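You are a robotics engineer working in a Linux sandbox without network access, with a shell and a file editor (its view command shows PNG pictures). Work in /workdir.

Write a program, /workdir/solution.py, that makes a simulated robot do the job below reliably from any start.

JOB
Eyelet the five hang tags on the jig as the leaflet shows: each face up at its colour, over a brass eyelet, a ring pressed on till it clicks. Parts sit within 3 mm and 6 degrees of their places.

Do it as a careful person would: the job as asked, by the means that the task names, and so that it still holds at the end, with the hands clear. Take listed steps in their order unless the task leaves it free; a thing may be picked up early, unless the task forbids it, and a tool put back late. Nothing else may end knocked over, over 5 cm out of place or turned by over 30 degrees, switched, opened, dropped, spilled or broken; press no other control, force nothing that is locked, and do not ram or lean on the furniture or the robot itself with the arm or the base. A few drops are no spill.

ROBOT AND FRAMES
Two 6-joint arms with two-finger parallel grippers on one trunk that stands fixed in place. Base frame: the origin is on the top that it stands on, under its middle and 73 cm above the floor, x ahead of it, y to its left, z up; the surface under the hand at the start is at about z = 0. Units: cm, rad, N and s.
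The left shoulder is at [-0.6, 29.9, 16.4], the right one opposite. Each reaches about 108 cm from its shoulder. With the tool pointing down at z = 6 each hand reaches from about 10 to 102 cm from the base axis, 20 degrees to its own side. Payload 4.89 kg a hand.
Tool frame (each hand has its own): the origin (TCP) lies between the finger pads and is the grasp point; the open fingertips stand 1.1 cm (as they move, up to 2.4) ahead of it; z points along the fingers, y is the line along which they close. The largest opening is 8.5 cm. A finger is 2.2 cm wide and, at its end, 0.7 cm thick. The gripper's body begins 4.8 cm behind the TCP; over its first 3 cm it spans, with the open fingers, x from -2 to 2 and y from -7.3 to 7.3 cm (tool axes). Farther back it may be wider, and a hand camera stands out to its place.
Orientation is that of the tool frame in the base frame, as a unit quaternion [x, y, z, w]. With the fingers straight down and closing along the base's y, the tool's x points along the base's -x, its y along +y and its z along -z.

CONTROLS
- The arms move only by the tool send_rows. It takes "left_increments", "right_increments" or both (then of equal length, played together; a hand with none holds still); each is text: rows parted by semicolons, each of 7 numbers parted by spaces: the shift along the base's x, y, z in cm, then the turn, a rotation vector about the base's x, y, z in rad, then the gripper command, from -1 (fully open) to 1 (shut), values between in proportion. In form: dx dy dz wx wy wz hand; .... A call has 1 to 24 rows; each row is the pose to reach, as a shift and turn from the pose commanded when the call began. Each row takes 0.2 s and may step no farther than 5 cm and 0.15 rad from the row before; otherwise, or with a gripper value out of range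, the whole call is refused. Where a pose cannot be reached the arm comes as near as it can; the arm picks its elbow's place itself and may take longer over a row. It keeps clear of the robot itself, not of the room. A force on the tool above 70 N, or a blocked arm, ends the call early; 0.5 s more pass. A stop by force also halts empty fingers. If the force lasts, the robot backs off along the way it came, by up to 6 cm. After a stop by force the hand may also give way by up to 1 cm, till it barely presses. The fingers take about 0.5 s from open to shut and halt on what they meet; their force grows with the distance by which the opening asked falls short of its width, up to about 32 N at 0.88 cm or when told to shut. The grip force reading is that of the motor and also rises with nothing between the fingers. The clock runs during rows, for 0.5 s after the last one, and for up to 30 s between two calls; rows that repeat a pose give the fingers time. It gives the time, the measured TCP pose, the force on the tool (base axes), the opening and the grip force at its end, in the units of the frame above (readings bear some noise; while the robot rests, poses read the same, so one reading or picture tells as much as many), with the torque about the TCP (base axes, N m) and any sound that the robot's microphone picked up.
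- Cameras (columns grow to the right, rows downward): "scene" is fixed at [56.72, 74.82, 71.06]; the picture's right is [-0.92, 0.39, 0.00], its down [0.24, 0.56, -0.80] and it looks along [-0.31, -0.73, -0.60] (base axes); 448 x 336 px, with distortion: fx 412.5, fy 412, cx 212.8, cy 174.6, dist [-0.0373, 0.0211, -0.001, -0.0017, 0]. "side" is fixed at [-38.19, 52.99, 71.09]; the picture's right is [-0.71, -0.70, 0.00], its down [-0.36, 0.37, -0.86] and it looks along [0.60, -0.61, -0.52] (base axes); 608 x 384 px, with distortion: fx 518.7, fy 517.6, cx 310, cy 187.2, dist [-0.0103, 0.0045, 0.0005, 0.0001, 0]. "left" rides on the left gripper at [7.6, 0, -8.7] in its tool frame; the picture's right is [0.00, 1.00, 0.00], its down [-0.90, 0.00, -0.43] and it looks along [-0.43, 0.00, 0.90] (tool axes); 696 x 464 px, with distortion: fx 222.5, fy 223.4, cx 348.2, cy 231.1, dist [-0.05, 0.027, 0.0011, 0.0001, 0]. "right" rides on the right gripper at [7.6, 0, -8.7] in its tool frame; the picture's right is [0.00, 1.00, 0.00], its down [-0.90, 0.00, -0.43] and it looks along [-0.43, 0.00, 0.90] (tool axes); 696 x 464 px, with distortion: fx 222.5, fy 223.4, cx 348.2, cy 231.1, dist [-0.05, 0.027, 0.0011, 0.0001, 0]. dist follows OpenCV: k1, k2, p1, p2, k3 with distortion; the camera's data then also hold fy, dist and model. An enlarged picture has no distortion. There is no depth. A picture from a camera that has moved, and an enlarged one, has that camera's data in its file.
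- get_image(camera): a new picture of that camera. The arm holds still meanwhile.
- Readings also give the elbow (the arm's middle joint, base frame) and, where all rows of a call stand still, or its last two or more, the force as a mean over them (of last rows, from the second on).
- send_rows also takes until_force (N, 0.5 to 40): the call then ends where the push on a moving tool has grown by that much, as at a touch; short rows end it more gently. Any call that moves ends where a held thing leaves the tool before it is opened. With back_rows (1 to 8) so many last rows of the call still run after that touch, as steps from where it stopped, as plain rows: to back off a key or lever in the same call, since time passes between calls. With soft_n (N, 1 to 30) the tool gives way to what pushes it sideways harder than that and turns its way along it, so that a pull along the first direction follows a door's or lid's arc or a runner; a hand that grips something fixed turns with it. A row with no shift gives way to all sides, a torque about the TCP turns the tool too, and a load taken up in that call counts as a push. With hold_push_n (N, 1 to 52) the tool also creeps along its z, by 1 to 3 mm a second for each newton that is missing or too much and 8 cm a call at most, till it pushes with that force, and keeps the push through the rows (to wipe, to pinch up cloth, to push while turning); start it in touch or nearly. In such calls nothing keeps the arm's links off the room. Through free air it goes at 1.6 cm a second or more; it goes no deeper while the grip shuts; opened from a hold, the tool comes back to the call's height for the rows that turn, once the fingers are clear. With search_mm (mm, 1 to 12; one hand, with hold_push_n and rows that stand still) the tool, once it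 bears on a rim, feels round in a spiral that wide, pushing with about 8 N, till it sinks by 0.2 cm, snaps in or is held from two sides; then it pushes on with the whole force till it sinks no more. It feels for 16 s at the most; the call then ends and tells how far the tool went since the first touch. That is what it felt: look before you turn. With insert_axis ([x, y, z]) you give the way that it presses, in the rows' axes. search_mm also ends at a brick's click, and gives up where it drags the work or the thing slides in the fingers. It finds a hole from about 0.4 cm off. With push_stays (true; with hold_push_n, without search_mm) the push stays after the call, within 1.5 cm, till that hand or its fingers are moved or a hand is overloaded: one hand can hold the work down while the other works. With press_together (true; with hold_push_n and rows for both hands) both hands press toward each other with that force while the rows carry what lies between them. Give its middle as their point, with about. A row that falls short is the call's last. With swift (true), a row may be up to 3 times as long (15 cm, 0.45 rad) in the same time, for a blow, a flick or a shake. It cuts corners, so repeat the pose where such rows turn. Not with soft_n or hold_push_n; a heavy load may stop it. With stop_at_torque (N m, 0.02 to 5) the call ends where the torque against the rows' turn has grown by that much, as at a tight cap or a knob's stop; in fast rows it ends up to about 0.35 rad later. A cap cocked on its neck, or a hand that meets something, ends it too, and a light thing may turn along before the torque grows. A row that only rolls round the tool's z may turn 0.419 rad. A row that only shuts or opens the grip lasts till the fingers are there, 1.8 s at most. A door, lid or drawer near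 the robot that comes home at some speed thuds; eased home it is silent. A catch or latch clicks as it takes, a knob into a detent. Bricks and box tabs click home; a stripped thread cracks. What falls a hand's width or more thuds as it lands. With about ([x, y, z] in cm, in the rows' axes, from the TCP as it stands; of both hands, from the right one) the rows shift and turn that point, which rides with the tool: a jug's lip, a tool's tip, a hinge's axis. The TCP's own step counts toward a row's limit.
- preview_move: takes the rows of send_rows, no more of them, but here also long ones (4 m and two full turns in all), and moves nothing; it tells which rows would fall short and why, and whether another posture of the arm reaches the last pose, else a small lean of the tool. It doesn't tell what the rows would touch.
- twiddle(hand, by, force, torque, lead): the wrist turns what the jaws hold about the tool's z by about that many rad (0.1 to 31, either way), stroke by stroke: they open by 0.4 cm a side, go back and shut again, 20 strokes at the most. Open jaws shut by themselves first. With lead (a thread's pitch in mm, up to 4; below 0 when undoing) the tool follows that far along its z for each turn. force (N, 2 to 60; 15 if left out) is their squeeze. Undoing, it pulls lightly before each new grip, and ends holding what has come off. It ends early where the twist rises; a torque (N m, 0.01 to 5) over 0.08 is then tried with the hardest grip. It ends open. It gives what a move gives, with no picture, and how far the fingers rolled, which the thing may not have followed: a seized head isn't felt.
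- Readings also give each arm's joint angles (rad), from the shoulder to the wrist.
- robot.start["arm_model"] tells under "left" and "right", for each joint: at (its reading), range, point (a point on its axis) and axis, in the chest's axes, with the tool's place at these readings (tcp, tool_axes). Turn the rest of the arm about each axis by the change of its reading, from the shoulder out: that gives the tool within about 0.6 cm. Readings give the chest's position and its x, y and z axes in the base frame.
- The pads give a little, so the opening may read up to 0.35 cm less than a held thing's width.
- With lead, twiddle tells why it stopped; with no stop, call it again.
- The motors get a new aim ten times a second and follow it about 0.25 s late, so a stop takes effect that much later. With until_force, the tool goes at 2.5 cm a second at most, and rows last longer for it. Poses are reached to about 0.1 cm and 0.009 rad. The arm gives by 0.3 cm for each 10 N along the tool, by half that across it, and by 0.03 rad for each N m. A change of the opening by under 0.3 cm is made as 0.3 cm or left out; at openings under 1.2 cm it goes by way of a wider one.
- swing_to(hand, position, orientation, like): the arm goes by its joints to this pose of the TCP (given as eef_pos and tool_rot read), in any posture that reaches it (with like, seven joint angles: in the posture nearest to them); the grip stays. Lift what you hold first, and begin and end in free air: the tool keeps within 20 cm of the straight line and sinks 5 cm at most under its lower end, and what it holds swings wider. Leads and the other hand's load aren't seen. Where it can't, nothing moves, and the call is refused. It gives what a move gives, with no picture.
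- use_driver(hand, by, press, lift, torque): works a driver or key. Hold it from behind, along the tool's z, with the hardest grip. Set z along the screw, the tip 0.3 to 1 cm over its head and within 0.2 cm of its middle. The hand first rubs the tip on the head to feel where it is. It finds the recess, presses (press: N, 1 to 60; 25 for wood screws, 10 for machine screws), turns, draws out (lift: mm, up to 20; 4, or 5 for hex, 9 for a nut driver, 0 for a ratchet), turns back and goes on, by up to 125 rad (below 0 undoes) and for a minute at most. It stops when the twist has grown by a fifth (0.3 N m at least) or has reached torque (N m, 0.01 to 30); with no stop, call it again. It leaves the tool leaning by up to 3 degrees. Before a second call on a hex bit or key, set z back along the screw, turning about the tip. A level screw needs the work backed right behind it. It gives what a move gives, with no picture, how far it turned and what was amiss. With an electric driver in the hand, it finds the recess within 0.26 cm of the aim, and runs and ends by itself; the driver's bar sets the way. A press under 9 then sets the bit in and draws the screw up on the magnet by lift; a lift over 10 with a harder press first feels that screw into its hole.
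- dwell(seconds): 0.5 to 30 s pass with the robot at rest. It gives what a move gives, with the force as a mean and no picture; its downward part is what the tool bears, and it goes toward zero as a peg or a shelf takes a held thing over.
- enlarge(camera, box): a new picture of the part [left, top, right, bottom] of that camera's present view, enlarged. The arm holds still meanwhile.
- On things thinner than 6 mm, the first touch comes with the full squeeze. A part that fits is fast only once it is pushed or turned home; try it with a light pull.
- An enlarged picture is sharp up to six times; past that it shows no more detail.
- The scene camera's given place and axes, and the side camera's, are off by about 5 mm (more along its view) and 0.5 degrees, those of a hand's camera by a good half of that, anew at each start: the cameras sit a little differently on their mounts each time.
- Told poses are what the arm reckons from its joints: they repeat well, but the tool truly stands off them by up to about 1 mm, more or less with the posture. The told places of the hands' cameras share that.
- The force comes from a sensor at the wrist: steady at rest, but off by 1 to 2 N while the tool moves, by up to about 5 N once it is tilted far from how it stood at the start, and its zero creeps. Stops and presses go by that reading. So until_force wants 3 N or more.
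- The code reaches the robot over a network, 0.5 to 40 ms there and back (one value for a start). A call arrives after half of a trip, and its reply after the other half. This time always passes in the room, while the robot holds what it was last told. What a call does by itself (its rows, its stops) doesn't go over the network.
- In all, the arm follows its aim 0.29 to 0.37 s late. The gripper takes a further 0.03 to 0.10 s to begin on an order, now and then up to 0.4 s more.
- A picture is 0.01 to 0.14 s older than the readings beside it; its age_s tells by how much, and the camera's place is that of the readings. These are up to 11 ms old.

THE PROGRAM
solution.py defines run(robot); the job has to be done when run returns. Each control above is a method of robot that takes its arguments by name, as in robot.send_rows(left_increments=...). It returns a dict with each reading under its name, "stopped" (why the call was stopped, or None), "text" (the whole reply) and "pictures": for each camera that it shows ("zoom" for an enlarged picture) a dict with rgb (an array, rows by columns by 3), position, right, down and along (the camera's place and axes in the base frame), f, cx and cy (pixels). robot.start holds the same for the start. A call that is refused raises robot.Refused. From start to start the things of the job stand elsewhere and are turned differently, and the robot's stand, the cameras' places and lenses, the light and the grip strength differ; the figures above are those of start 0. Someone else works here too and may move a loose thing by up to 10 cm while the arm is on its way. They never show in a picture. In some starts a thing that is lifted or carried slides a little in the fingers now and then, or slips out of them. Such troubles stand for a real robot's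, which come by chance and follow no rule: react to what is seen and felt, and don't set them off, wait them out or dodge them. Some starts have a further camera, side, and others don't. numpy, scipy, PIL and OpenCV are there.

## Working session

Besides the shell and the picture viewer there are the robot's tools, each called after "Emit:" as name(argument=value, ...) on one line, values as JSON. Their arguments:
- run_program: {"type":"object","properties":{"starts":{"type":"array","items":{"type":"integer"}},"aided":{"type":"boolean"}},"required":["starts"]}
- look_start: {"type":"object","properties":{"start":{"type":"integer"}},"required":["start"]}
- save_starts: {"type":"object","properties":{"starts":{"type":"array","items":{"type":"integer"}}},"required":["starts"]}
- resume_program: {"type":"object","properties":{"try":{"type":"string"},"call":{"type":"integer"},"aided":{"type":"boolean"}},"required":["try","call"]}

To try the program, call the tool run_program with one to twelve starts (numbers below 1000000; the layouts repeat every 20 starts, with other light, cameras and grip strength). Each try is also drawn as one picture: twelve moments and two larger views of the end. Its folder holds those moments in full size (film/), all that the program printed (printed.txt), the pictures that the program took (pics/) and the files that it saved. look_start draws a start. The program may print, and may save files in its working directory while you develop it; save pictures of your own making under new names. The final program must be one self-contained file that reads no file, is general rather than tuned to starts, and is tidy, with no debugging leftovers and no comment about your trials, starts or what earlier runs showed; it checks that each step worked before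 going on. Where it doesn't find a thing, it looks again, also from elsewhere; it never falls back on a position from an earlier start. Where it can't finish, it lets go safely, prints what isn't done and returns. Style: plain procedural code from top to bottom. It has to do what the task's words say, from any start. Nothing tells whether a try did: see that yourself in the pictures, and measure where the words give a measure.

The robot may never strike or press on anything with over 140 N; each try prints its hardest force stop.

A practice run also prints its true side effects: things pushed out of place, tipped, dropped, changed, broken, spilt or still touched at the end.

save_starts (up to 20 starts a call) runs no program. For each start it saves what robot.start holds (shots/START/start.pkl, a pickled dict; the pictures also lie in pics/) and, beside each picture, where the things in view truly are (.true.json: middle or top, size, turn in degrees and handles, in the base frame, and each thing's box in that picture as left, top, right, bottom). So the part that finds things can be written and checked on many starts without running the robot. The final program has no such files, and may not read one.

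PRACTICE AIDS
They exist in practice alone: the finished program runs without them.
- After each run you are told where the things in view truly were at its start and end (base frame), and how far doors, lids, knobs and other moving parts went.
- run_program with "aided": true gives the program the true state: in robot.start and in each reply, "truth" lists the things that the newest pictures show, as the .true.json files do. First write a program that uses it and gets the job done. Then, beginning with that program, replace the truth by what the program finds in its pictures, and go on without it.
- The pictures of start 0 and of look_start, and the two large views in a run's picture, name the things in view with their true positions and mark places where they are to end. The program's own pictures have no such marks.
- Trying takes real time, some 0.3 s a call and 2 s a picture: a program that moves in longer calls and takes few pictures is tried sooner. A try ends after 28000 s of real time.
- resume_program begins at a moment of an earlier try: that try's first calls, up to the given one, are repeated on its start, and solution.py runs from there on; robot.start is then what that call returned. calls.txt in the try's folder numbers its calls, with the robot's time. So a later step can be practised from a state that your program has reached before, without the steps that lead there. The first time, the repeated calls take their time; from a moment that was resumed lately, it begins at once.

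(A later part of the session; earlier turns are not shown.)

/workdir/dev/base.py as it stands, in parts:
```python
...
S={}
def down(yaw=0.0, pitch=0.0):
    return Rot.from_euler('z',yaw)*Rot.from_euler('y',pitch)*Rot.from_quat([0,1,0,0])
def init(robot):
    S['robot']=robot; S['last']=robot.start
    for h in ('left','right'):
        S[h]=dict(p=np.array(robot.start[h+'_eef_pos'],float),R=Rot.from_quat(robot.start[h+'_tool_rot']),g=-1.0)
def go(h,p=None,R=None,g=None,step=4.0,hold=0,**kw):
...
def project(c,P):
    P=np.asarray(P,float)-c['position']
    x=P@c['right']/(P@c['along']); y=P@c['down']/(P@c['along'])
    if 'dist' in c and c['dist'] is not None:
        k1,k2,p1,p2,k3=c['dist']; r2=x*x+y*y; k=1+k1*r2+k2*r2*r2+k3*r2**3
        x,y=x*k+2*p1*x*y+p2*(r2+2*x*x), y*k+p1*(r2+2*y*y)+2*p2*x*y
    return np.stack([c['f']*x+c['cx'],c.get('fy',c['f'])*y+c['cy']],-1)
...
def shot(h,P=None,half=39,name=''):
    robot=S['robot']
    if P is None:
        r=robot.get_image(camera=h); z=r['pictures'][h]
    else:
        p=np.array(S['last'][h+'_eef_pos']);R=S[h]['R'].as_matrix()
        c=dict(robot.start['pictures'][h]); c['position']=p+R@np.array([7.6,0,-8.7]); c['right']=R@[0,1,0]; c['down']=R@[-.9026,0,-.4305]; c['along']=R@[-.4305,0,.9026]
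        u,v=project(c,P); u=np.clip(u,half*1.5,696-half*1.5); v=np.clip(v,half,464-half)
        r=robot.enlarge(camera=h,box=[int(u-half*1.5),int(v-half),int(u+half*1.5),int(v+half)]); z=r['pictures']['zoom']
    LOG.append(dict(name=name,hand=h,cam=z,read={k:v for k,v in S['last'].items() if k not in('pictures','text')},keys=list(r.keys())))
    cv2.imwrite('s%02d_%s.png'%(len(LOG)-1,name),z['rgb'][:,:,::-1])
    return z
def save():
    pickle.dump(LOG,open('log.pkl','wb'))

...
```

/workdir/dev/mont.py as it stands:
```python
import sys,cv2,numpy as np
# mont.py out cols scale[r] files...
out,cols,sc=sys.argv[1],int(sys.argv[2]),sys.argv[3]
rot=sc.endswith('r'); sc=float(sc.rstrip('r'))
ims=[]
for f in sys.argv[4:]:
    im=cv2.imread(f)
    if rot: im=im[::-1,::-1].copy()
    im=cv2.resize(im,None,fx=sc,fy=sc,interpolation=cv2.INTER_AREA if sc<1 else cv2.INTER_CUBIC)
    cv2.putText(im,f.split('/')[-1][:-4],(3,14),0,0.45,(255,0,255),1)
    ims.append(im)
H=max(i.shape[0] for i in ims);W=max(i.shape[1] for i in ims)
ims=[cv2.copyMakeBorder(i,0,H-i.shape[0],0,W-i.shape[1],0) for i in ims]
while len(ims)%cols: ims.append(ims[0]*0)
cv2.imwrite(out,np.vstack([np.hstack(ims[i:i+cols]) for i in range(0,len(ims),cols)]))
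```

Emit:
run_program(starts=[7], aided=true)

```text
start 7: the program ran to its end; ended at 9 s after 32 calls; force stops 0; side effects: none; picture: runs/005_start7/film.png
truly, at the start (base frame, cm): eyelet jig middle [24.3, -8.4, 2.1], turned 174.0 degrees; brass eyelet middle [10.4, -19.5, 0.6], turned -89.0 degrees; red hang tag middle [23.8, 28.2, 1.6], turned -87.0 degrees; brass eyelet middle [8.8, -29.5, 0.6], turned 117.0 degrees; yellow hang tag middle [36.8, 21.0, 1.6], turned -92.0 degrees; brass eyelet middle [4.6, -29.6, 0.6], turned 92.0 degrees; green hang tag middle [23.8, 35.4, 1.6], turned -88.0 degrees; brass eyelet middle [26.3, -22.5, 1.2], turned -90.0 degrees; blue hang tag middle [23.8, 21.0, 1.6], turned -93.0 degrees; brass eyelet middle [26.3, -28.0, 1.2], turned -90.0 degrees; white hang tag middle [36.8, 28.2, 1.6], turned -89.0 degrees; black snap ring middle [30.4, -22.5, 1.1], turned 150.0 degrees; black snap ring middle [31.0, -29.1, 1.1], turned 125.0 degrees; black snap ring middle [32.0, -35.9, 1.1], turned 91.0 degrees; black snap ring middle [40.7, -20.5, 1.1], turned 33.0 degrees; black snap ring middle [36.7, -27.0, 1.1], turned 86.0 degrees
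truly, at the end (base frame, cm): eyelet jig middle [24.3, -8.4, 2.1], turned 174.0 degrees; brass eyelet middle [10.4, -19.5, 0.6], turned -89.0 degrees; red hang tag middle [23.8, 28.2, 1.6], turned -87.0 degrees; yellow hang tag middle [36.8, 21.0, 1.6], turned -92.0 degrees; green hang tag middle [23.8, 35.4, 1.6], turned -88.0 degrees; brass eyelet middle [26.3, -22.5, 1.2], turned -90.0 degrees; blue hang tag middle [23.8, 21.0, 1.6], turned -93.0 degrees; brass eyelet middle [26.3, -28.0, 1.2], turned -90.0 degrees; white hang tag middle [36.8, 28.2, 1.6], turned -89.0 degrees; black snap ring middle [30.4, -22.5, 1.1], turned 150.0 degrees; black snap ring middle [31.0, -29.1, 1.1], turned 125.0 degrees; black snap ring middle [32.0, -35.9, 1.1], turned 91.0 degrees; black snap ring middle [40.7, -20.5, 1.1], turned 33.0 degrees; black snap ring middle [36.7, -27.0, 1.1], turned 86.0 degrees; eyelet board middle [43.8, -1.0, 0.8], turned -90.0 degrees; eyelet leaflet middle [54.7, -1.0, 13.9], turned -90.0 degrees
, 15, 16, 17, 18, 19, 20, 21, 22, 23, 24 (row 13: the arm would meet the robot's body; short by 1.2 cm and 0.0 rad; no clear posture reaches the last pose from here)
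60 180 right hand would fall short: row 13, 14, 15, 16, 17, 18, 19, 20, 21, 22, 23, 24 (row 13: the arm would meet the robot's body; short by 1.2 cm and 0.0 rad; no clear posture reaches the last pose from here; it does with the tool turned by [-0.279, -0.436, 0.0] rad about the base axes)
90 -90 right hand would fall short: row 13, 14, 15, 16, 17, 18, 19, 20, 21, 22, 23, 24 (row 13: the arm would meet the robot's body; short by 1.1 cm and 0.0 rad; no clear posture reaches the last pose from here)
90 0 right hand would fall short: row 13, 14, 15, 16, 17, 18, 19, 20, 21, 22, 23, 24 (row 13: the arm would meet the robot's body; short by 1.2 cm and 0.0 rad; no clear posture reaches the last pose from here; it does with the tool turned by [-0.524, 0.0, 0.0] rad about the base axes)
90 90 right hand would fall short: row 13, 14, 15, 16, 17, 18, 19, 20, 21, 22, 23, 24 (row 13: the arm would meet the robot's body; short by 1.2 cm and 0.0 rad; no clear posture reaches the last pose from here)
90 180 right hand would fall short: row 13, 14, 15, 16, 17, 18, 19, 20, 21, 22, 23, 24 (row 13: the arm would meet the robot's body; short by 1.2 cm and 0.0 rad; no clear posture reaches the last pose from here; it does with the tool turned by [-0.017, -0.524, 0.0] rad about the base axes)
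110 -90 right hand would fall short: row 13, 14, 15, 16, 17, 18, 19, 20, 21, 22, 23, 24 (row 13: the arm would meet the robot's body; short by 1.1 cm and 0.0 rad; no clear posture reaches the last pose from here)
110 0 right hand would fall short: row 13, 14, 15, 16, 17, 18, 19, 20, 21, 22, 23, 24 (row 13: the arm would meet the robot's body; short by 1.2 cm and 0.0 rad; no clear posture reaches the last pose from here; it does with the tool turned by [-0.489, -0.175, 0.0] rad about the base axes)
110 90 right hand would fall short: row 2, 3, 4, 5, 6, 7, 8, 9, 10, 11, 12, 13, 14, 15, 16, 17, 18, 19, 20, 21, 22, 23, 24 (row 2: the arm would meet the robot's body; short by 0.0 cm and 1.518 rad; no clear posture reaches the last pose from here)
110 180 right hand would fall short: row 13, 14, 15, 16, 17, 18, 19, 20, 21, 22, 23, 24 (row 13: the arm would meet the robot's body; short by 1.2 cm and 0.0 rad; no clear posture reaches the last pose from here; it does with the tool turned by [0.157, -0.506, 0.0] rad about the base axes)
```

```bash
cd /workdir; cat runs/005_start7/printed.txt | cut -c1-330
```

```text
left go [50.  0. 36.] -> [50.03, -0.03, 36.02] F [-0.5, -0.1, 0.4] w 8.51 0.1 None []
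left go [35. 35. 30.] -> [34.95, 34.99, 30.01] F [0.2, -0.5, 0.4] w 8.51 0.1 None []
right go [ 45. -35.  30.] -> [44.96, -34.95, 30.01] F [0.2, -0.3, 0.0] w 8.51 0.1 None []
right go [ 35. -25.  20.] -> [34.97, -24.98, 20.02] F [-0.4, 0.2, 0.5] w 8.51 0.1 None []
{'stopped': None, 'text': 'every row is in reach', 'every row is in reach': '', 'truth': [{'name': 'eyelet jig', 'centre': [24.3, -8.4, 2.1], 'size': [33.0, 12.8, 3.3], 'yaw': 174.0, 'tilt': 1, 'foot_top_z': [0.3, 3.9]}, {'name': 'brass eyelet', 'centre': [10.4, -19.5, 0.6], 'size': [2.2, 2.1, 1.2], 'yaw': -89.0, 'tilt': 0, 'foo
-45 -90 right hand would fall short: row 13, 14, 15, 16, 17, 18, 19, 20, 21, 22, 23, 24 (row 13: the arm would meet the robot's body; short by 1.1 cm and 0.0 rad; no clear posture reaches the last pose from here)
-45 0 right hand would fall short: row 13, 14, 15, 16, 17, 18, 19, 20, 21, 22, 23, 24 (row 13: the arm would meet the robot's body; short by 1.1 cm and 0.0 rad; no clear posture reaches the last pose from here; it does with the tool turned by [0.367, 0.367, 0.0] rad about the base axes)
-45 90 right hand would fall short: row 13, 14, 15, 16, 17, 18, 19, 20, 21, 22, 23, 24 (row 13: the arm would meet the robot's body; short by 1.2 cm and 0.0 rad; no clear posture reaches the last pose from here)
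-45 180 right hand would fall short: row 2, 3, 4, 5, 6, 7, 8, 9, 10, 11, 12, 13, 14, 15, 16, 17, 18, 19, 20, 21, 22, 23, 24 (row 2: joint 6 at its end (1 is at the shoulder); short by 0.1 cm and 0.454 rad; no clear posture reaches the last pose from here; it does with the tool turned by [-0.367, 0.384, 0.0] rad about the base ax
0 -90 right hand would fall short: row 13, 14, 15, 16, 17, 18, 19, 20, 21, 22, 23, 24 (row 13: the arm would meet the robot's body; short by 1.1 cm and 0.0 rad; no clear posture reaches the last pose from here)
0 0 right hand would fall short: row 13, 14, 15, 16, 17, 18, 19, 20, 21, 22, 23, 24 (row 13: the arm would meet the robot's body; short by 1.1 cm and 0.0 rad; no clear posture reaches the last pose from here; it does with the tool turned by [0.0, 0.524, 0.0] rad about the base axes)
0 90 right hand would fall short: row 13, 14, 15, 16, 17, 18, 19, 20, 21, 22, 23, 24 (row 13: the arm would meet the robot's body; short by 1.2 cm and 0.0 rad; no clear posture reaches the last pose from here)
0 180 right hand would fall short: row 2, 3, 4, 5, 6, 7, 8, 9, 10, 11, 12, 13, 14, 15, 16, 17, 18, 19, 20, 21, 22, 23, 24 (row 2: joint 6 at its end (1 is at the shoulder); short by 0.1 cm and 0.454 rad; no clear posture reaches the last pose from here; it does with the tool turned by [-0.524, 0.017, 0.0] rad about the base axes
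30 -90 right hand would fall short: row 13, 14, 15, 16, 17, 18, 19, 20, 21, 22, 23, 24 (row 13: the arm would meet the robot's body; short by 1.1 cm and 0.0 rad; no clear posture reaches the last pose from here)
30 0 right hand would fall short: row 13, 14, 15, 16, 17, 18, 19, 20, 21, 22, 23, 24 (row 13: the arm would meet the robot's body; short by 1.1 cm and 0.0 rad; no clear posture reaches the last pose from here; it does with the tool turned by [-0.262, 0.454, 0.0] rad about the base axes)
30 90 right hand would fall short: row 13, 14, 15, 16, 17, 18, 19, 20, 21, 22, 23, 24 (row 13: the arm would meet the robot's body; short by 1.2 cm and 0.0 rad; no clear posture reaches the last pose from here)
30 180 right hand would fall short: row 13, 14, 15, 16, 17, 18, 19, 20, 21, 22, 23, 24 (row 13: the arm would meet the robot's body; short by 1.1 cm and 0.0 rad; no clear posture reaches the last pose from here; it does with the tool turned by [-0.454, -0.244, 0.0] rad about the base axes)
60 -90 right hand would fall short: row 13, 14, 15, 16, 17, 18, 19, 20, 21, 22, 23, 24 (row 13: the arm would meet the robot's body; short by 1.1 cm and 0.0 rad; no clear posture reaches the last pose from here)
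60 0 right hand would fall short: row 13, 14, 15, 16, 17, 18, 19, 20, 21, 22, 23, 24 (row 13: the arm would meet the robot's body; short by 1.1 cm and 0.0 rad; no clear posture reaches the last pose from here; it does with the tool turned by [-0.454, 0.262, 0.0] rad about the base axes)
60 90 right hand would fall short: row 13, 14, 15, 16, 17, 18, 19, 20, 21, 22, 23, 24 (row 13: the arm would meet the robot's body; short by 1.2 cm and 0.0 rad; no clear posture reaches the last pose from here)
60 180 right hand would fall short: row 13, 14, 15, 16, 17, 18, 19, 20, 21, 22, 23, 24 (row 13: the arm would meet the robot's body; short by 1.2 cm and 0.0 rad; no clear posture reaches the last pose from here; it does with the tool turned by [-0.279, -0.436, 0.0] rad about the base axes)
90 -90 right hand would fall short: row 13, 14, 15, 16, 17, 18, 19, 20, 21, 22, 23, 24 (row 13: the arm would meet the robot's body; short by 1.1 cm and 0.0 rad; no clear posture reaches the last pose from here)
90 0 right hand would fall short: row 13, 14, 15, 16, 17, 18, 19, 20, 21, 22, 23, 24 (row 13: the arm would meet the robot's body; short by 1.2 cm and 0.0 rad; no clear posture reaches the last pose from here; it does with the tool turned by [-0.524, 0.0, 0.0] rad about the base axes)
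90 90 right hand would fall short: row 13, 14, 15, 16, 17, 18, 19, 20, 21, 22, 23, 24 (row 13: the arm would meet the robot's body; short by 1.2 cm and 0.0 rad; no clear posture reaches the last pose from here)
90 180 right hand would fall short: row 13, 14, 15, 16, 17, 18, 19, 20, 21, 22, 23, 24 (row 13: the arm would meet the robot's body; short by 1.2 cm and 0.0 rad; no clear posture reaches the last pose from here; it does with the tool turned by [-0.017, -0.524, 0.0] rad about the base axes)
110 -90 right hand would fall short: row 13, 14, 15, 16, 17, 18, 19, 20, 21, 22, 23, 24 (row 13: the arm would meet the robot's body; short by 1.1 cm and 0.0 rad; no clear posture reaches the last pose from here)
110 0 right hand would fall short: row 13, 14, 15, 16, 17, 18, 19, 20, 21, 22, 23, 24 (row 13: the arm would meet the robot's body; short by 1.2 cm and 0.0 rad; no clear posture reaches the last pose from here; it does with the tool turned by [-0.489, -0.175, 0.0] rad about the base axes)
110 90 right hand would fall short: row 2, 3, 4, 5, 6, 7, 8, 9, 10, 11, 12, 13, 14, 15, 16, 17, 18, 19, 20, 21, 22, 23, 24 (row 2: the arm would meet the robot's body; short by 0.0 cm and 1.518 rad; no clear posture reaches the last pose from here)
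110 180 right hand would fall short: row 13, 14, 15, 16, 17, 18, 19, 20, 21, 22, 23, 24 (row 13: the arm would meet the robot's body; short by 1.2 cm and 0.0 rad; no clear posture reaches the last pose from here; it does with the tool turned by [0.157, -0.506, 0.0] rad about the base axes)
```

```bash
cd /workdir; python3 - <<'E'
s=open('dev/base.py').read()
s=s.replace("R=S[h]['R'].as_matrix()","R=Rot.from_quat(S['last'][h+'_tool_rot']).as_matrix()")
open('dev/base.py','w').write(s)
E
cat dev/base.py > solution.py; cat >> solution.py <<'E'
def run(robot):
    init(robot)
    go('left',[50,0,36]); go('left',[45,30,36])
    go('right',[45,-45,30])
    E=[26.6,-32.7,1.2]; G=[32.3,-28,1.1]
    go('right',[36,-34,15])
    go('right',[34,-32.7,5],down(0),hold=1); shot('right',E,name='eyetop')
    go('right',[39.9,-28,5],down(0),hold=1); shot('right',G,name='ringtop')
    go('right',[32.3,-28,5],down(0),hold=1); shot('right',G,name='ring'); shot('right',E,name='eye')
    go('right',[32.3,-28,5],down(1.57),hold=1); shot('right',G,name='ring'); shot('right',E,name='eye')
    go('right',[32.3,-28,5],down(3.0),hold=1); shot('right',G,name='ring'); shot('right',E,name='eye')
    go('right',[34,-31,8],down(3.0,-0.3));go('right',[31,-31,5.5],down(3.0,-0.7),hold=1); shot('right',E,name='eyelow');shot('right',G,name='ringlow'); shot('right',[26.3,-22.5,1.2],name='eyelow'); shot('right',[17.2,-36.1,1.2],name='eyelow'); shot('right',name='low')
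    go('right',[34,-31,15],down(1.5));go('right',[34,-31,15],down(0))
    go('right',[26.7,0.7,10],down(0),hold=1)
    for g in (1,0.75,0.5,0,-1):
        r=go('right',g=g,hold=5); shot('right',np.array(r['right_eef_pos'])+[0,0,-0.5],110 if g<0.1 else 60,name='grip')
    go('right',[34,-31,15],down(0))
    go('left',[36,0,30],down(0,-0.5),hold=1); shot('left',name='leaf')
    go('right',[36,-20,22],down(np.pi/2),g=0.5);go('left',[36,2,22],down(-np.pi/2,-0.75),hold=1); shot('left',name='hand');shot('left',[36,-22,28],130,name='hand')
    go('right',[36,-20,22],down(0));shot('left',[36,-22,28],130,name='hand');shot('left',[36,-20,22],50,name='hand')
    go('right',[36,-20,22],down(np.pi/2));shot('left',[36,-20,22],50,name='hand')
    save()
E
```

```text
(no output)
```

Emit:
run_program(starts=[0], aided=true)

```text
start 0: the program ran to its end; ended at 56 s after 49 calls; force stops 0; side effects: none; picture: runs/006_start0/film.png
truly, at the start (base frame, cm): eyelet jig middle [26.7, 0.7, 2.3], turned 41.0 degrees; brass eyelet middle [23.8, -18.6, 1.2], turned 43.0 degrees; red hang tag middle [23.8, 28.2, 1.6], turned -87.0 degrees; brass eyelet middle [16.3, -23.6, 1.2], turned 29.0 degrees; yellow hang tag middle [36.8, 21.0, 1.6], turned -92.0 degrees; brass eyelet middle [17.2, -36.1, 1.2], turned 40.0 degrees; green hang tag middle [23.8, 35.4, 1.6], turned -88.0 degrees; brass eyelet middle [26.3, -22.5, 1.2], turned -90.0 degrees; blue hang tag middle [23.8, 21.0, 1.6], turned -93.0 degrees; brass eyelet middle [26.6, -32.7, 1.2], turned -49.0 degrees; white hang tag middle [36.8, 28.2, 1.6], turned -89.0 degrees; black snap ring middle [29.9, -18.4, 1.1], turned 82.0 degrees; black snap ring middle [32.3, -28.0, 1.1], turned -90.0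 degrees; black snap ring middle [32.7, -39.4, 1.1], turned -7.0 degrees; black snap ring middle [41.6, -21.8, 1.1], turned -16.0 degrees; black snap ring middle [42.2, -29.4, 1.1], turned -73.0 degrees
truly, at the end (base frame, cm): eyelet jig middle [26.7, 0.7, 2.3], turned 41.0 degrees; brass eyelet middle [23.8, -18.6, 1.2], turned 43.0 degrees; red hang tag middle [23.8, 28.2, 1.6], turned -87.0 degrees; brass eyelet middle [16.3, -23.6, 1.2], turned 29.0 degrees; yellow hang tag middle [36.8, 21.0, 1.6], turned -92.0 degrees; brass eyelet middle [17.2, -36.1, 1.2], turned 40.0 degrees; green hang tag middle [23.8, 35.4, 1.6], turned -88.0 degrees; brass eyelet middle [26.3, -22.5, 1.2], turned -90.0 degrees; blue hang tag middle [23.8, 21.0, 1.6], turned -93.0 degrees; brass eyelet middle [26.6, -32.7, 1.2], turned -49.0 degrees; white hang tag middle [36.8, 28.2, 1.6], turned -89.0 degrees; black snap ring middle [29.9, -18.4, 1.1], turned 82.0 degrees; black snap ring middle [32.3, -28.0, 1.1], turned -90.0 degrees; black snap ring middle [32.7, -39.4, 1.1], turned -7.0 degrees; black snap ring middle [41.6, -21.8, 1.1], turned -16.0 degrees; black snap ring middle [42.2, -29.4, 1.1], turned -73.0 degrees
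left go [50.  0. 36.] -> [49.93, -0.01, 35.98] F [-0.2, 0.1, -0.3] w 8.51 0.0 None []
left go [45. 30. 36.] -> [44.97, 30.01, 36.02] F [-0.1, -0.1, -0.1] w 8.51 0.0 None []
right go [ 45. -45.  30.] -> [45.02, -44.97, 29.97] F [0.6, -0.4, -0.1] w 8.51 0.1 None []
right go [ 36. -34.  15.] -> [35.94, -33.96, 15.03] F [0.3, -0.4, 0.5] w 8.51 0.0 None []
right go [ 34.  -32.7   5. ] -> [34.03, -32.68, 4.97] F [0.1, -0.2, 1.1] w 8.51 0.0 None []
right go [ 39.9 -28.    5. ] -> [39.93, -28.0, 5.0] F [-0.1, -0.3, 0.5] w 8.51 0.1 None []
right go [ 32.3 -28.    5. ] -> [32.25, -28.01, 5.0] F [0.6, 0.1, 0.4] w 8.51 0.0 None []
right go [ 32.3 -28.    5. ] -> [32.35, -27.97, 4.99] F [0.1, -0.2, 0.2] w 8.51 0.0 None []
right go [ 32.3 -28.    5. ] -> [32.34, -27.96, 4.96] F [0.3, 0.2, 0.3] w 8.51 0.0 None []
SHORT ['row 3 (row 3: joint 6 at its end (1 is at the shoulder); short by 1.3 cm and 0.087 rad)']
right go [ 34. -31.   8.] -> [33.56, -30.0, 7.19] F [0.2, 0.0, 0.3] w 8.51 0.0 None []
SHORT ['row 2 (row 2: joint 6 at its end (1 is at the shoulder); short by 0.9 cm and 0.122 rad)']
right go [ 31.  -31.    5.5] -> [32.94, -30.04, 6.75] F [0.7, -0.1, 1.1] w 8.51 0.1 None []
right go [ 34. -31.  15.] -> [33.96, -30.99, 14.98] F [-0.1, 0.2, -0.2] w 8.51 0.0 None []
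right go [ 34. -31.  15.] -> [33.97, -31.0, 14.95] F [-0.2, 0.3, 0.3] w 8.51 0.0 None []
right go [26.7  0.7 10. ] -> [26.65, 0.68, 9.99] F [0.2, -0.1, 0.6] w 8.51 0.2 None []
right go [26.7  0.7 10. ] -> [26.65, 0.67, 9.99] F [0.1, -0.3, 0.6] w 0.0 23.1 None []
right go [26.7  0.7 10. ] -> [26.65, 0.67, 9.98] F [0.1, -0.2, 0.8] w 1.09 0.1 None []
right go [26.7  0.7 10. ] -> [26.66, 0.67, 9.98] F [0.1, -0.2, 0.8] w 2.08 0.0 None []
right go [26.7  0.7 10. ] -> [26.65, 0.67, 9.98] F [-0.2, -0.1, 0.8] w 4.29 0.1 None []
right go [26.7  0.7 10. ] -> [26.65, 0.67, 9.98] F [-0.2, -0.1, 0.8] w 8.48 0.0 None []
right go [ 34. -31.  15.] -> [33.89, -30.99, 14.96] F [0.0, 0.5, 0.5] w 8.48 0.0 None []
left go [36.  0. 30.] -> [35.97, 0.01, 29.99] F [-0.8, -1.5, -1.0] w 8.51 0.0 None []
right go [ 36. -20.  22.] -> [35.97, -20.0, 22.01] F [-0.1, -0.9, 0.5] w 2.11 0.1 None []
left go [36.  2. 22.] -> [36.04, 2.0, 22.07] F [-0.1, -2.4, 0.3] w 8.51 0.0 None []
right go [ 36. -20.  22.] -> [35.98, -20.02, 21.99] F [-0.2, -0.1, 0.5] w 2.11 0.1 None []
right go [ 36. -20.  22.] -> [35.99, -20.0, 22.03] F [-0.1, -0.1, 0.5] w 2.11 0.2 None []
```

```bash
cd /workdir; R=runs/006_start0; ls $R | grep '^s[0-9]' | tr '\n' ' '; python3 dev/mont.py dev/m.png 4 0.7r $R/s0[0-289]* $R/s1[0134]* $R/s15* $R/s17* $R/s18* $R/s2*
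```

```text
s00_eyetop.png s01_ringtop.png s02_ring.png s03_eye.png s04_ring.png s05_eye.png s06_ring.png s07_eye.png s08_eyelow.png s09_ringlow.png s10_eyelow.png s11_eyelow.png s12_low.png s13_grip.png s14_grip.png s15_grip.png s16_grip.png s17_grip.png s18_leaf.png s19_hand.png s20_hand.png s21_hand.png s22_hand.png s23_hand.png 
```

View /workdir/dev/m.png

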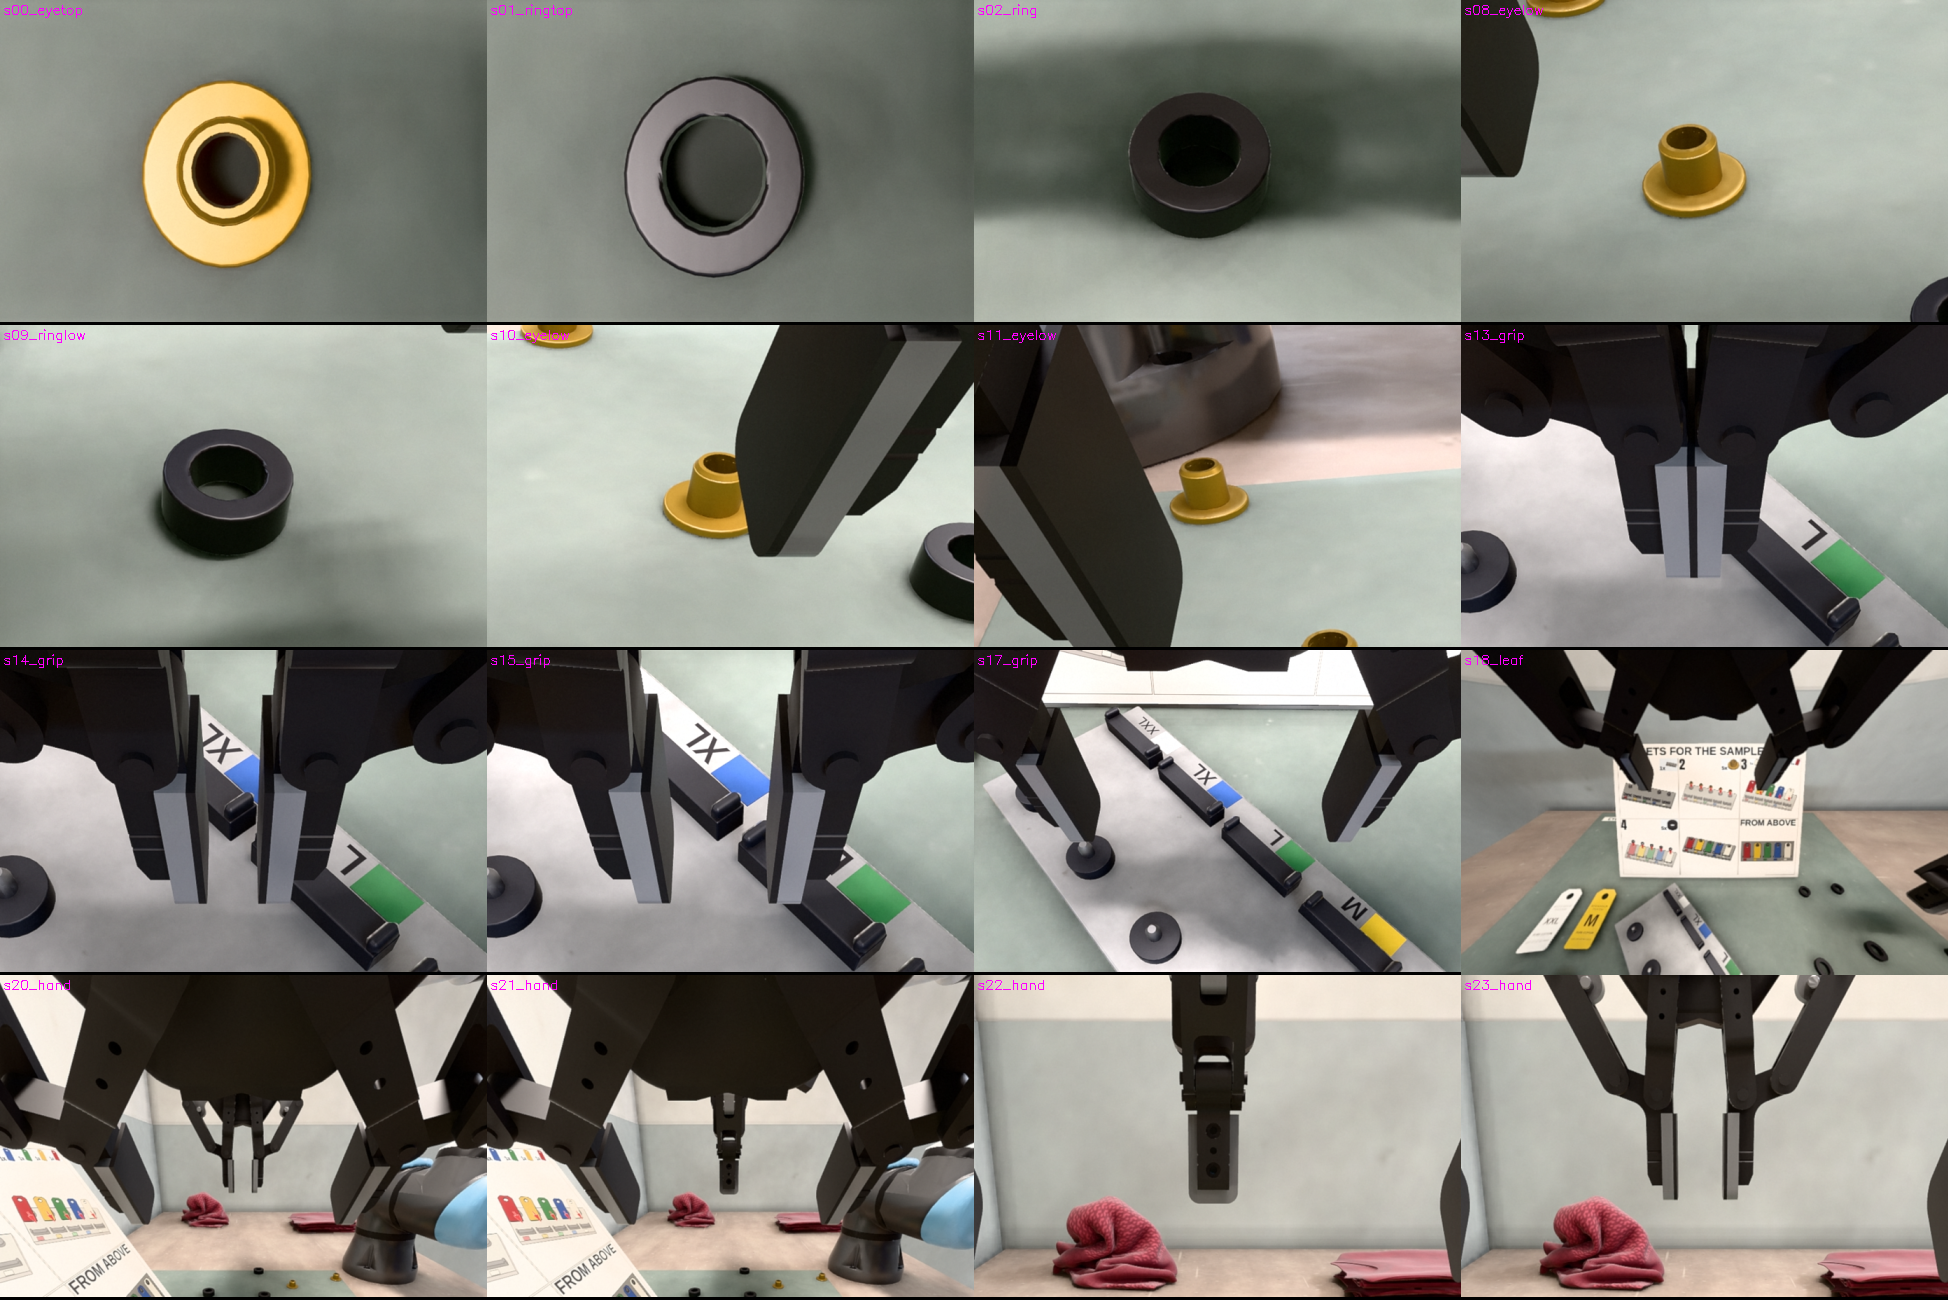

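```bash
cd /workdir; cat > dev/rect.py <<'E'
import pickle,sys,numpy as np,cv2
sys.path.insert(0,'dev')
from base import project
from scipy.spatial.transform import Rotation as Rot
for s in range(20):
    d=pickle.load(open(f'shots/{s}/start.pkl','rb'))
    for h in ('left','right'):
        c=d['pictures'][h]; R=Rot.from_quat(d[h+'_tool_rot']).as_matrix()
        if s<4 or s>17: print(s,h,np.round(R.T@(c['position']-d[h+'_eef_pos']),2),np.round(R.T@c['along'],4),c['f'],c['fy'],c['cx'],c['cy'],c['dist'])
L=pickle.load(open('runs/004_start0/log.pkl','rb'))
a=np.radians(41); ex=np.array([np.cos(a),np.sin(a),0]); ey=np.array([-np.sin(a),np.cos(a),0])
out=[]
for i,z in ((3,1.8),(6,2.7)):
    X,Y=np.meshgrid(np.arange(-18,18,.025),np.arange(8,-8,-.025))
    P=np.array([26.7,.7,z])+X[...,None]*ex+Y[...,None]*ey
    uv=project(L[i]['cam'],P).astype(np.float32)
    im=cv2.remap(L[i]['cam']['rgb'],uv[...,0],uv[...,1],cv2.INTER_CUBIC)[:,:,::-1].copy()
    for x in range(-18,18): cv2.line(im,((x+18)*40,0),((x+18)*40,640),(0,0,255) if x%5==0 else (255,128,0),1)
    for y in range(-8,8): cv2.line(im,(0,(8-y)*40),(1440,(8-y)*40),(0,0,255) if y%5==0 else (255,128,0),1)
    out.append(im)
cv2.imwrite('dev/m.png',np.vstack(out))
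E
python3 dev/rect.py
```

```text
0 left [ 7.62  0.03 -8.65] [-4.315e-01 -3.000e-04  9.020e-01] 222.5 223.4 348.2 231.1 [-0.05    0.027   0.0011  0.0001  0.    ]
0 right [ 7.6  -0.01 -8.74] [-4.307e-01  6.000e-04  9.025e-01] 222.5 223.4 348.2 231.1 [-0.05    0.027   0.0011  0.0001  0.    ]
1 left [ 7.66 -0.03 -8.65] [-4.296e-01  2.000e-04  9.030e-01] 222.5 223.4 348.2 231.1 [-0.05    0.027   0.0011  0.0001  0.    ]
1 right [ 7.64  0.01 -8.77] [-4.289e-01  4.000e-04  9.035e-01] 222.5 223.4 348.2 231.1 [-0.05    0.027   0.0011  0.0001  0.    ]
2 left [ 7.59  0.01 -8.6 ] [-4.308e-01 -9.000e-04  9.025e-01] 222.5 223.4 348.2 231.1 [-0.05    0.027   0.0011  0.0001  0.    ]
2 right [ 7.64 -0.06 -8.73] [-4.308e-01  4.000e-04  9.024e-01] 222.5 223.4 348.2 231.1 [-0.05    0.027   0.0011  0.0001  0.    ]
3 left [ 7.6   0.   -8.64] [-4.282e-01 -4.000e-04  9.037e-01] 222.5 223.4 348.2 231.1 [-0.05    0.027   0.0011  0.0001  0.    ]
3 right [ 7.61  0.01 -8.73] [-0.4289 -0.0016  0.9033] 222.5 223.4 348.2 231.1 [-0.05    0.027   0.0011  0.0001  0.    ]
18 left [ 7.7  -0.04 -8.6 ] [-4.290e-01  1.000e-04  9.033e-01] 222.5 223.4 348.2 231.1 [-0.05    0.027   0.0011  0.0001  0.    ]
18 right [ 7.67 -0.02 -8.74] [-0.4289  0.      0.9034] 222.5 223.4 348.2 231.1 [-0.05    0.027   0.0011  0.0001  0.    ]
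19 left [ 7.66 -0.08 -8.64] [-4.302e-01 -3.000e-04  9.027e-01] 222.5 223.4 348.2 231.1 [-0.05    0.027   0.0011  0.0001  0.    ]
19 right [ 7.66  0.03 -8.75] [-0.4307 -0.0013  0.9025] 222.5 223.4 348.2 231.1 [-0.05    0.027   0.0011  0.0001  0.    ]
```

View /workdir/dev/m.png

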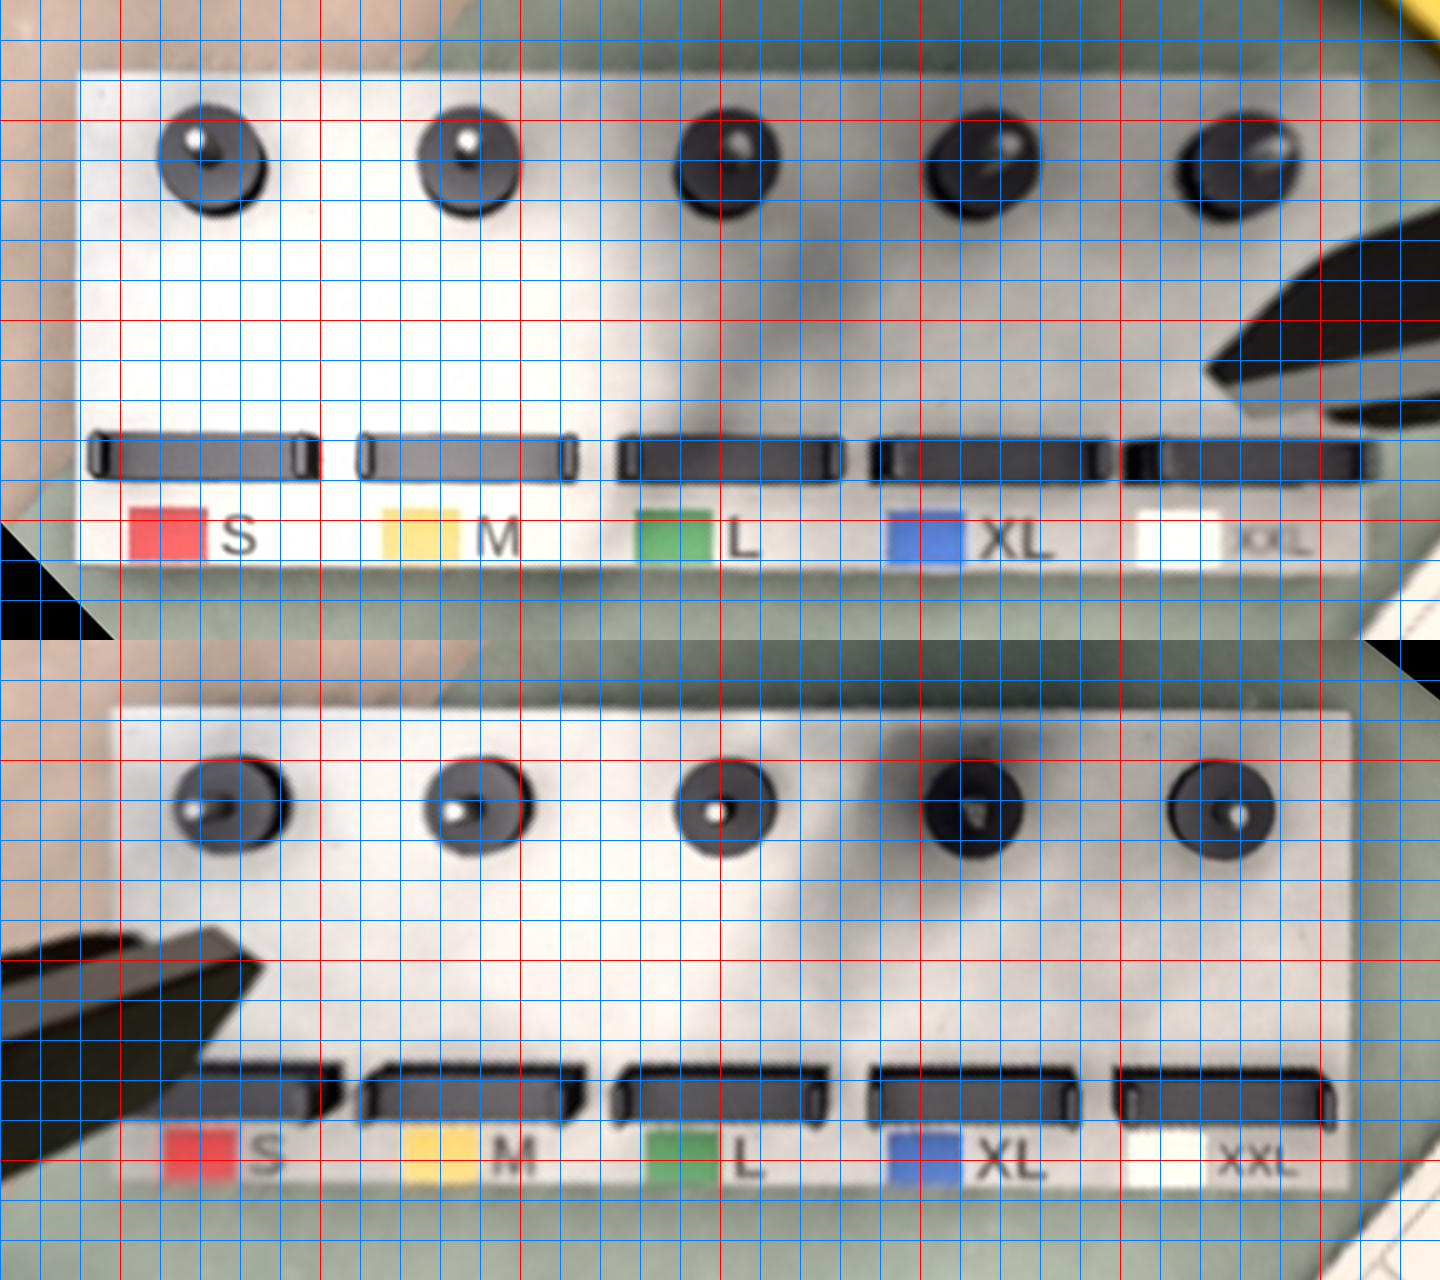

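```bash
cd /workdir; cat > dev/geo.py <<'E'
# multi-view fit of shapes + camera mount (development only)
import pickle,sys,numpy as np,cv2
from scipy.spatial.transform import Rotation as Rot
from scipy.optimize import least_squares
sys.path.insert(0,'dev')
from base import project
def fixed(c,m):
    A=np.array([c['right'],c['down'],c['along']]).T
    U,_,V=np.linalg.svd(A); A=U@V
    d=dict(c); d['position']=c['position']+A@m[:3]; B=A@Rot.from_rotvec(m[3:6]).as_matrix()
    d['right'],d['down'],d['along']=B.T
    return d
def circ(r,z,ang,c=(0,0)):
    return np.stack([c[0]+r*np.cos(ang),c[1]+r*np.sin(ang),z+0*ang],1),np.stack([-np.sin(ang),np.cos(ang),0*ang],1)
def line(a,b,n,lo=.1,hi=.9):
    a=np.array(a,float);b=np.array(b,float);t=np.linspace(lo,hi,n)[:,None]
    return a+(b-a)*t,np.tile((b-a)/np.linalg.norm(b-a),(n,1))
def match(c,P,T,reach,sig=1.2):
    if 'sm' not in c: c['sm']=cv2.GaussianBlur(c['rgb'].astype(np.float32),(0,0),sig)
    uv=project(c,P); t=project(c,P+T*.01)-uv; t/=np.linalg.norm(t,axis=1,keepdims=True); n=np.stack([t[:,1],-t[:,0]],1)
    s=np.arange(-reach-1,reach+1.01,.5)
    prof=0
    for k in (-1.5,0,1.5):
        q=(uv[:,None]+s[None,:,None]*n[:,None]+k*t[:,None]).astype(np.float32)
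        prof=prof+cv2.remap(c['sm'],q[...,0],q[...,1],cv2.INTER_CUBIC,borderMode=cv2.BORDER_REPLICATE)/3
    g=np.linalg.norm(prof[:,2:]-prof[:,:-2],axis=2); s=s[1:-1]
    i=np.argmax(g[:,1:-1],1)+1; k=np.arange(len(i)); a,b,d=g[k,i-1],g[k,i],g[k,i+1]
    off=s[i]+.5*np.clip((a-d)/(2*(a-2*b+d)-1e-9),-1,1)
    H,W=c['rgb'].shape[:2]
    ok=(b>=a)&(b>=d)&(b>3)&(uv[:,0]>5)&(uv[:,0]<W-5)&(uv[:,1]>5)&(uv[:,1]<H-5)&((P-c['position'])@c['along']>1)
    return uv+off[:,None]*n,n,ok
def solve(cams,model,x0,sig,names,reaches=(8,5,3,2,2),out=None):
    """model(x,i,sel)->cam,P,T,sel ; sel (visibility) is frozen during a solve"""
    x=np.array(x0,float); sig=np.array(sig,float); x0=x.copy()
    for reach in reaches:
        M=[]
        for i in range(len(cams)):
            c,P,T,sel=model(x,i,None); M.append((sel,)+match(c,P,T,reach))
        def res(x):
            r=[]
            for i,(sel,q,n,ok) in enumerate(M):
                c,P,T,_=model(x,i,sel); r.append(((project(c,P)-q)*n).sum(1)[ok])
            return np.concatenate(r+[(x-x0)/sig*.5])
        s=least_squares(res,x,loss='soft_l1' if reach>3 else 'cauchy',f_scale=.7,x_scale=sig,max_nfev=15); x=s.x
    print('median',np.median(np.abs(s.fun)),len(s.fun)); print({k:round(v,4) for k,v in zip(names,x.tolist())})
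    if out:
        ims=[]
        for i in range(len(cams)):
            c,P,T,sel=model(x,i,None); im=c['rgb'][:460,:,::-1].copy()
            for u,v in project(c,P):
                if abs(u)<2000 and abs(v)<2000: cv2.circle(im,(int(u*16),int(v*16)),12,(0,0,255),-1,cv2.LINE_AA,4)
            ims.append(im)
        while len(ims)%3: ims.append(ims[0]*0)
        cv2.imwrite(out,np.vstack([np.hstack(ims[i:i+3]) for i in range(0,len(ims),3)]))
    return x
E
cat > dev/geo_jig.py <<'E'
import sys; sys.path.insert(0,'dev')
from geo import *
L=pickle.load(open('runs/004_start0/log.pkl','rb'))
for i in range(0,13):
    c=L[i]['cam'];d=L[i]['read'];R=Rot.from_quat(d['left_tool_rot']).as_matrix()
    if i%3==0: print(np.round(R.T@(c['position']-d['left_eef_pos']),2),np.round(R.T@c['along'],4))
cams=[L[i]['cam'] for i in (0,3,6,9,1,4,7,10,2,5,8,11,12,13,14)]
par=dict(mx=(0,.3),my=(0,.3),mz=(0,.4),ra=(0,.006),rb=(0,.006),rc=(0,.006),X=(26.7,.05),Y=(.7,.05),Z=(1.8,.05),yaw=(np.radians(41),.02),tx=(0,.005),ty=(0,.005),
 pitch=(6.4,.1),ay=(4.0,.2),ar=(1.3,.1),ah=(.9,.1),ry=(-3.5,.2),rw=(2.7,.2),rd=(.6,.1),rh=(1.05,.2),W=(16.5,.001),D=(6.4,.001),px=(-1.3,.2),py=(-5.45,.2),pw=(1.0,.1),pd=(.7,.1),tr=(.22,.05),th=(2.1,.1))
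names=list(par)
def model(x,i,sel):
    p=dict(zip(names,x)); c=fixed(cams[i],x[:6]); 
    R=Rot.from_euler('xyz',[p['tx'],p['ty'],p['yaw']]).as_matrix(); t=np.array([p['X'],p['Y'],p['Z']])
    e=R.T@(c['position']-t); out=[]
    for k in range(-2,3):
        cx=k*p['pitch']; a=np.arctan2(e[1]-p['ay'],e[0]-cx); dist=np.hypot(e[1]-p['ay'],e[0]-cx)
        out.append(circ(p['ar'],0,a+np.linspace(-1.1,1.1,14),(cx,p['ay'])))
        out.append(circ(p['ar'],p['ah'],a+np.pi+np.r_[np.linspace(-1.5,-.5,8),np.linspace(.5,1.5,8)],(cx,p['ay'])))
        if k==0 and 'dist' not in c: out.append(circ(p['tr'],p['th'],np.linspace(0,6.2,12),(cx,p['ay'])))
        for s in (-1,1):
            y=p['ry']+s*p['rd']; z=0 if s*(e[1]-y)>0 else p['rh']
            out.append(line([cx-p['rw'],y,z],[cx+p['rw'],y,z],8,.25,.75))
            xx=cx+s*p['rw']
            if sel is None: pass
            out.append(line([xx,p['ry']-p['rd'],0],[xx,p['ry']+p['rd'],0],3,.25,.75))
            out.append(line([cx+p['px']+s*p['pw'],p['py']-p['pd'],0],[cx+p['px']+s*p['pw'],p['py']+p['pd'],0],3,.2,.6))
            out.append(line([cx+p['px']-p['pw'],p['py']+s*p['pd'],0],[cx+p['px']+p['pw'],p['py']+s*p['pd'],0],3,.2,.8))
    for s in (-1,1):
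        out.append(line([-p['W'],s*p['D'],0],[p['W'],s*p['D'],0],20)); out.append(line([s*p['W'],-p['D'],0],[s*p['W'],p['D'],0],10))
    P=np.vstack([o[0] for o in out])@R.T+t; T=np.vstack([o[1] for o in out])@R.T
    return c,P,T,1
x=solve(cams,model,[v[0] for v in par.values()],[v[1] for v in par.values()],names,(25,15,8,5,3,2,2),'dev/m.png')
im=cv2.imread('dev/m.png'); cv2.imwrite('dev/m.png',im[460*2:460*5])
E
time python3 dev/geo_jig.py
```

```text
[ 7.64  0.01 -8.65] [-4.300e-01  4.000e-04  9.029e-01]
[ 7.57  0.01 -8.6 ] [-0.4313 -0.0013  0.9023]
[ 7.67  0.02 -8.64] [-0.4291  0.      0.9033]
[ 7.61 -0.05 -8.63] [-4.301e-01 -6.000e-04  9.028e-01]
[ 7.7   0.   -8.66] [-4.304e-01  2.000e-04  9.026e-01]
median 0.31219886895644866 3375
{'mx': -0.1053, 'my': 0.0479, 'mz': -0.6569, 'ra': -0.0065, 'rb': 0.0045, 'rc': -0.0007, 'X': 26.6582, 'Y': 0.7785, 'Z': 2.2113, 'yaw': 0.7143, 'tx': -0.0091, 'ty': -0.0017, 'pitch': 6.3886, 'ay': 3.7303, 'ar': 1.2762, 'ah': 0.7715, 'ry': -3.0366, 'rw': 2.6929, 'rd': 0.0025, 'rh': -0.0065, 'W': 16.3027, 'D': 6.2763, 'px': -1.3146, 'py': -3.7599, 'pw': 1.3666, 'pd': 0.7211, 'tr': 0.2018, 'th': 1.7143}
real	0m28.763s
user	0m34.460s
sys	0m0.328s
```

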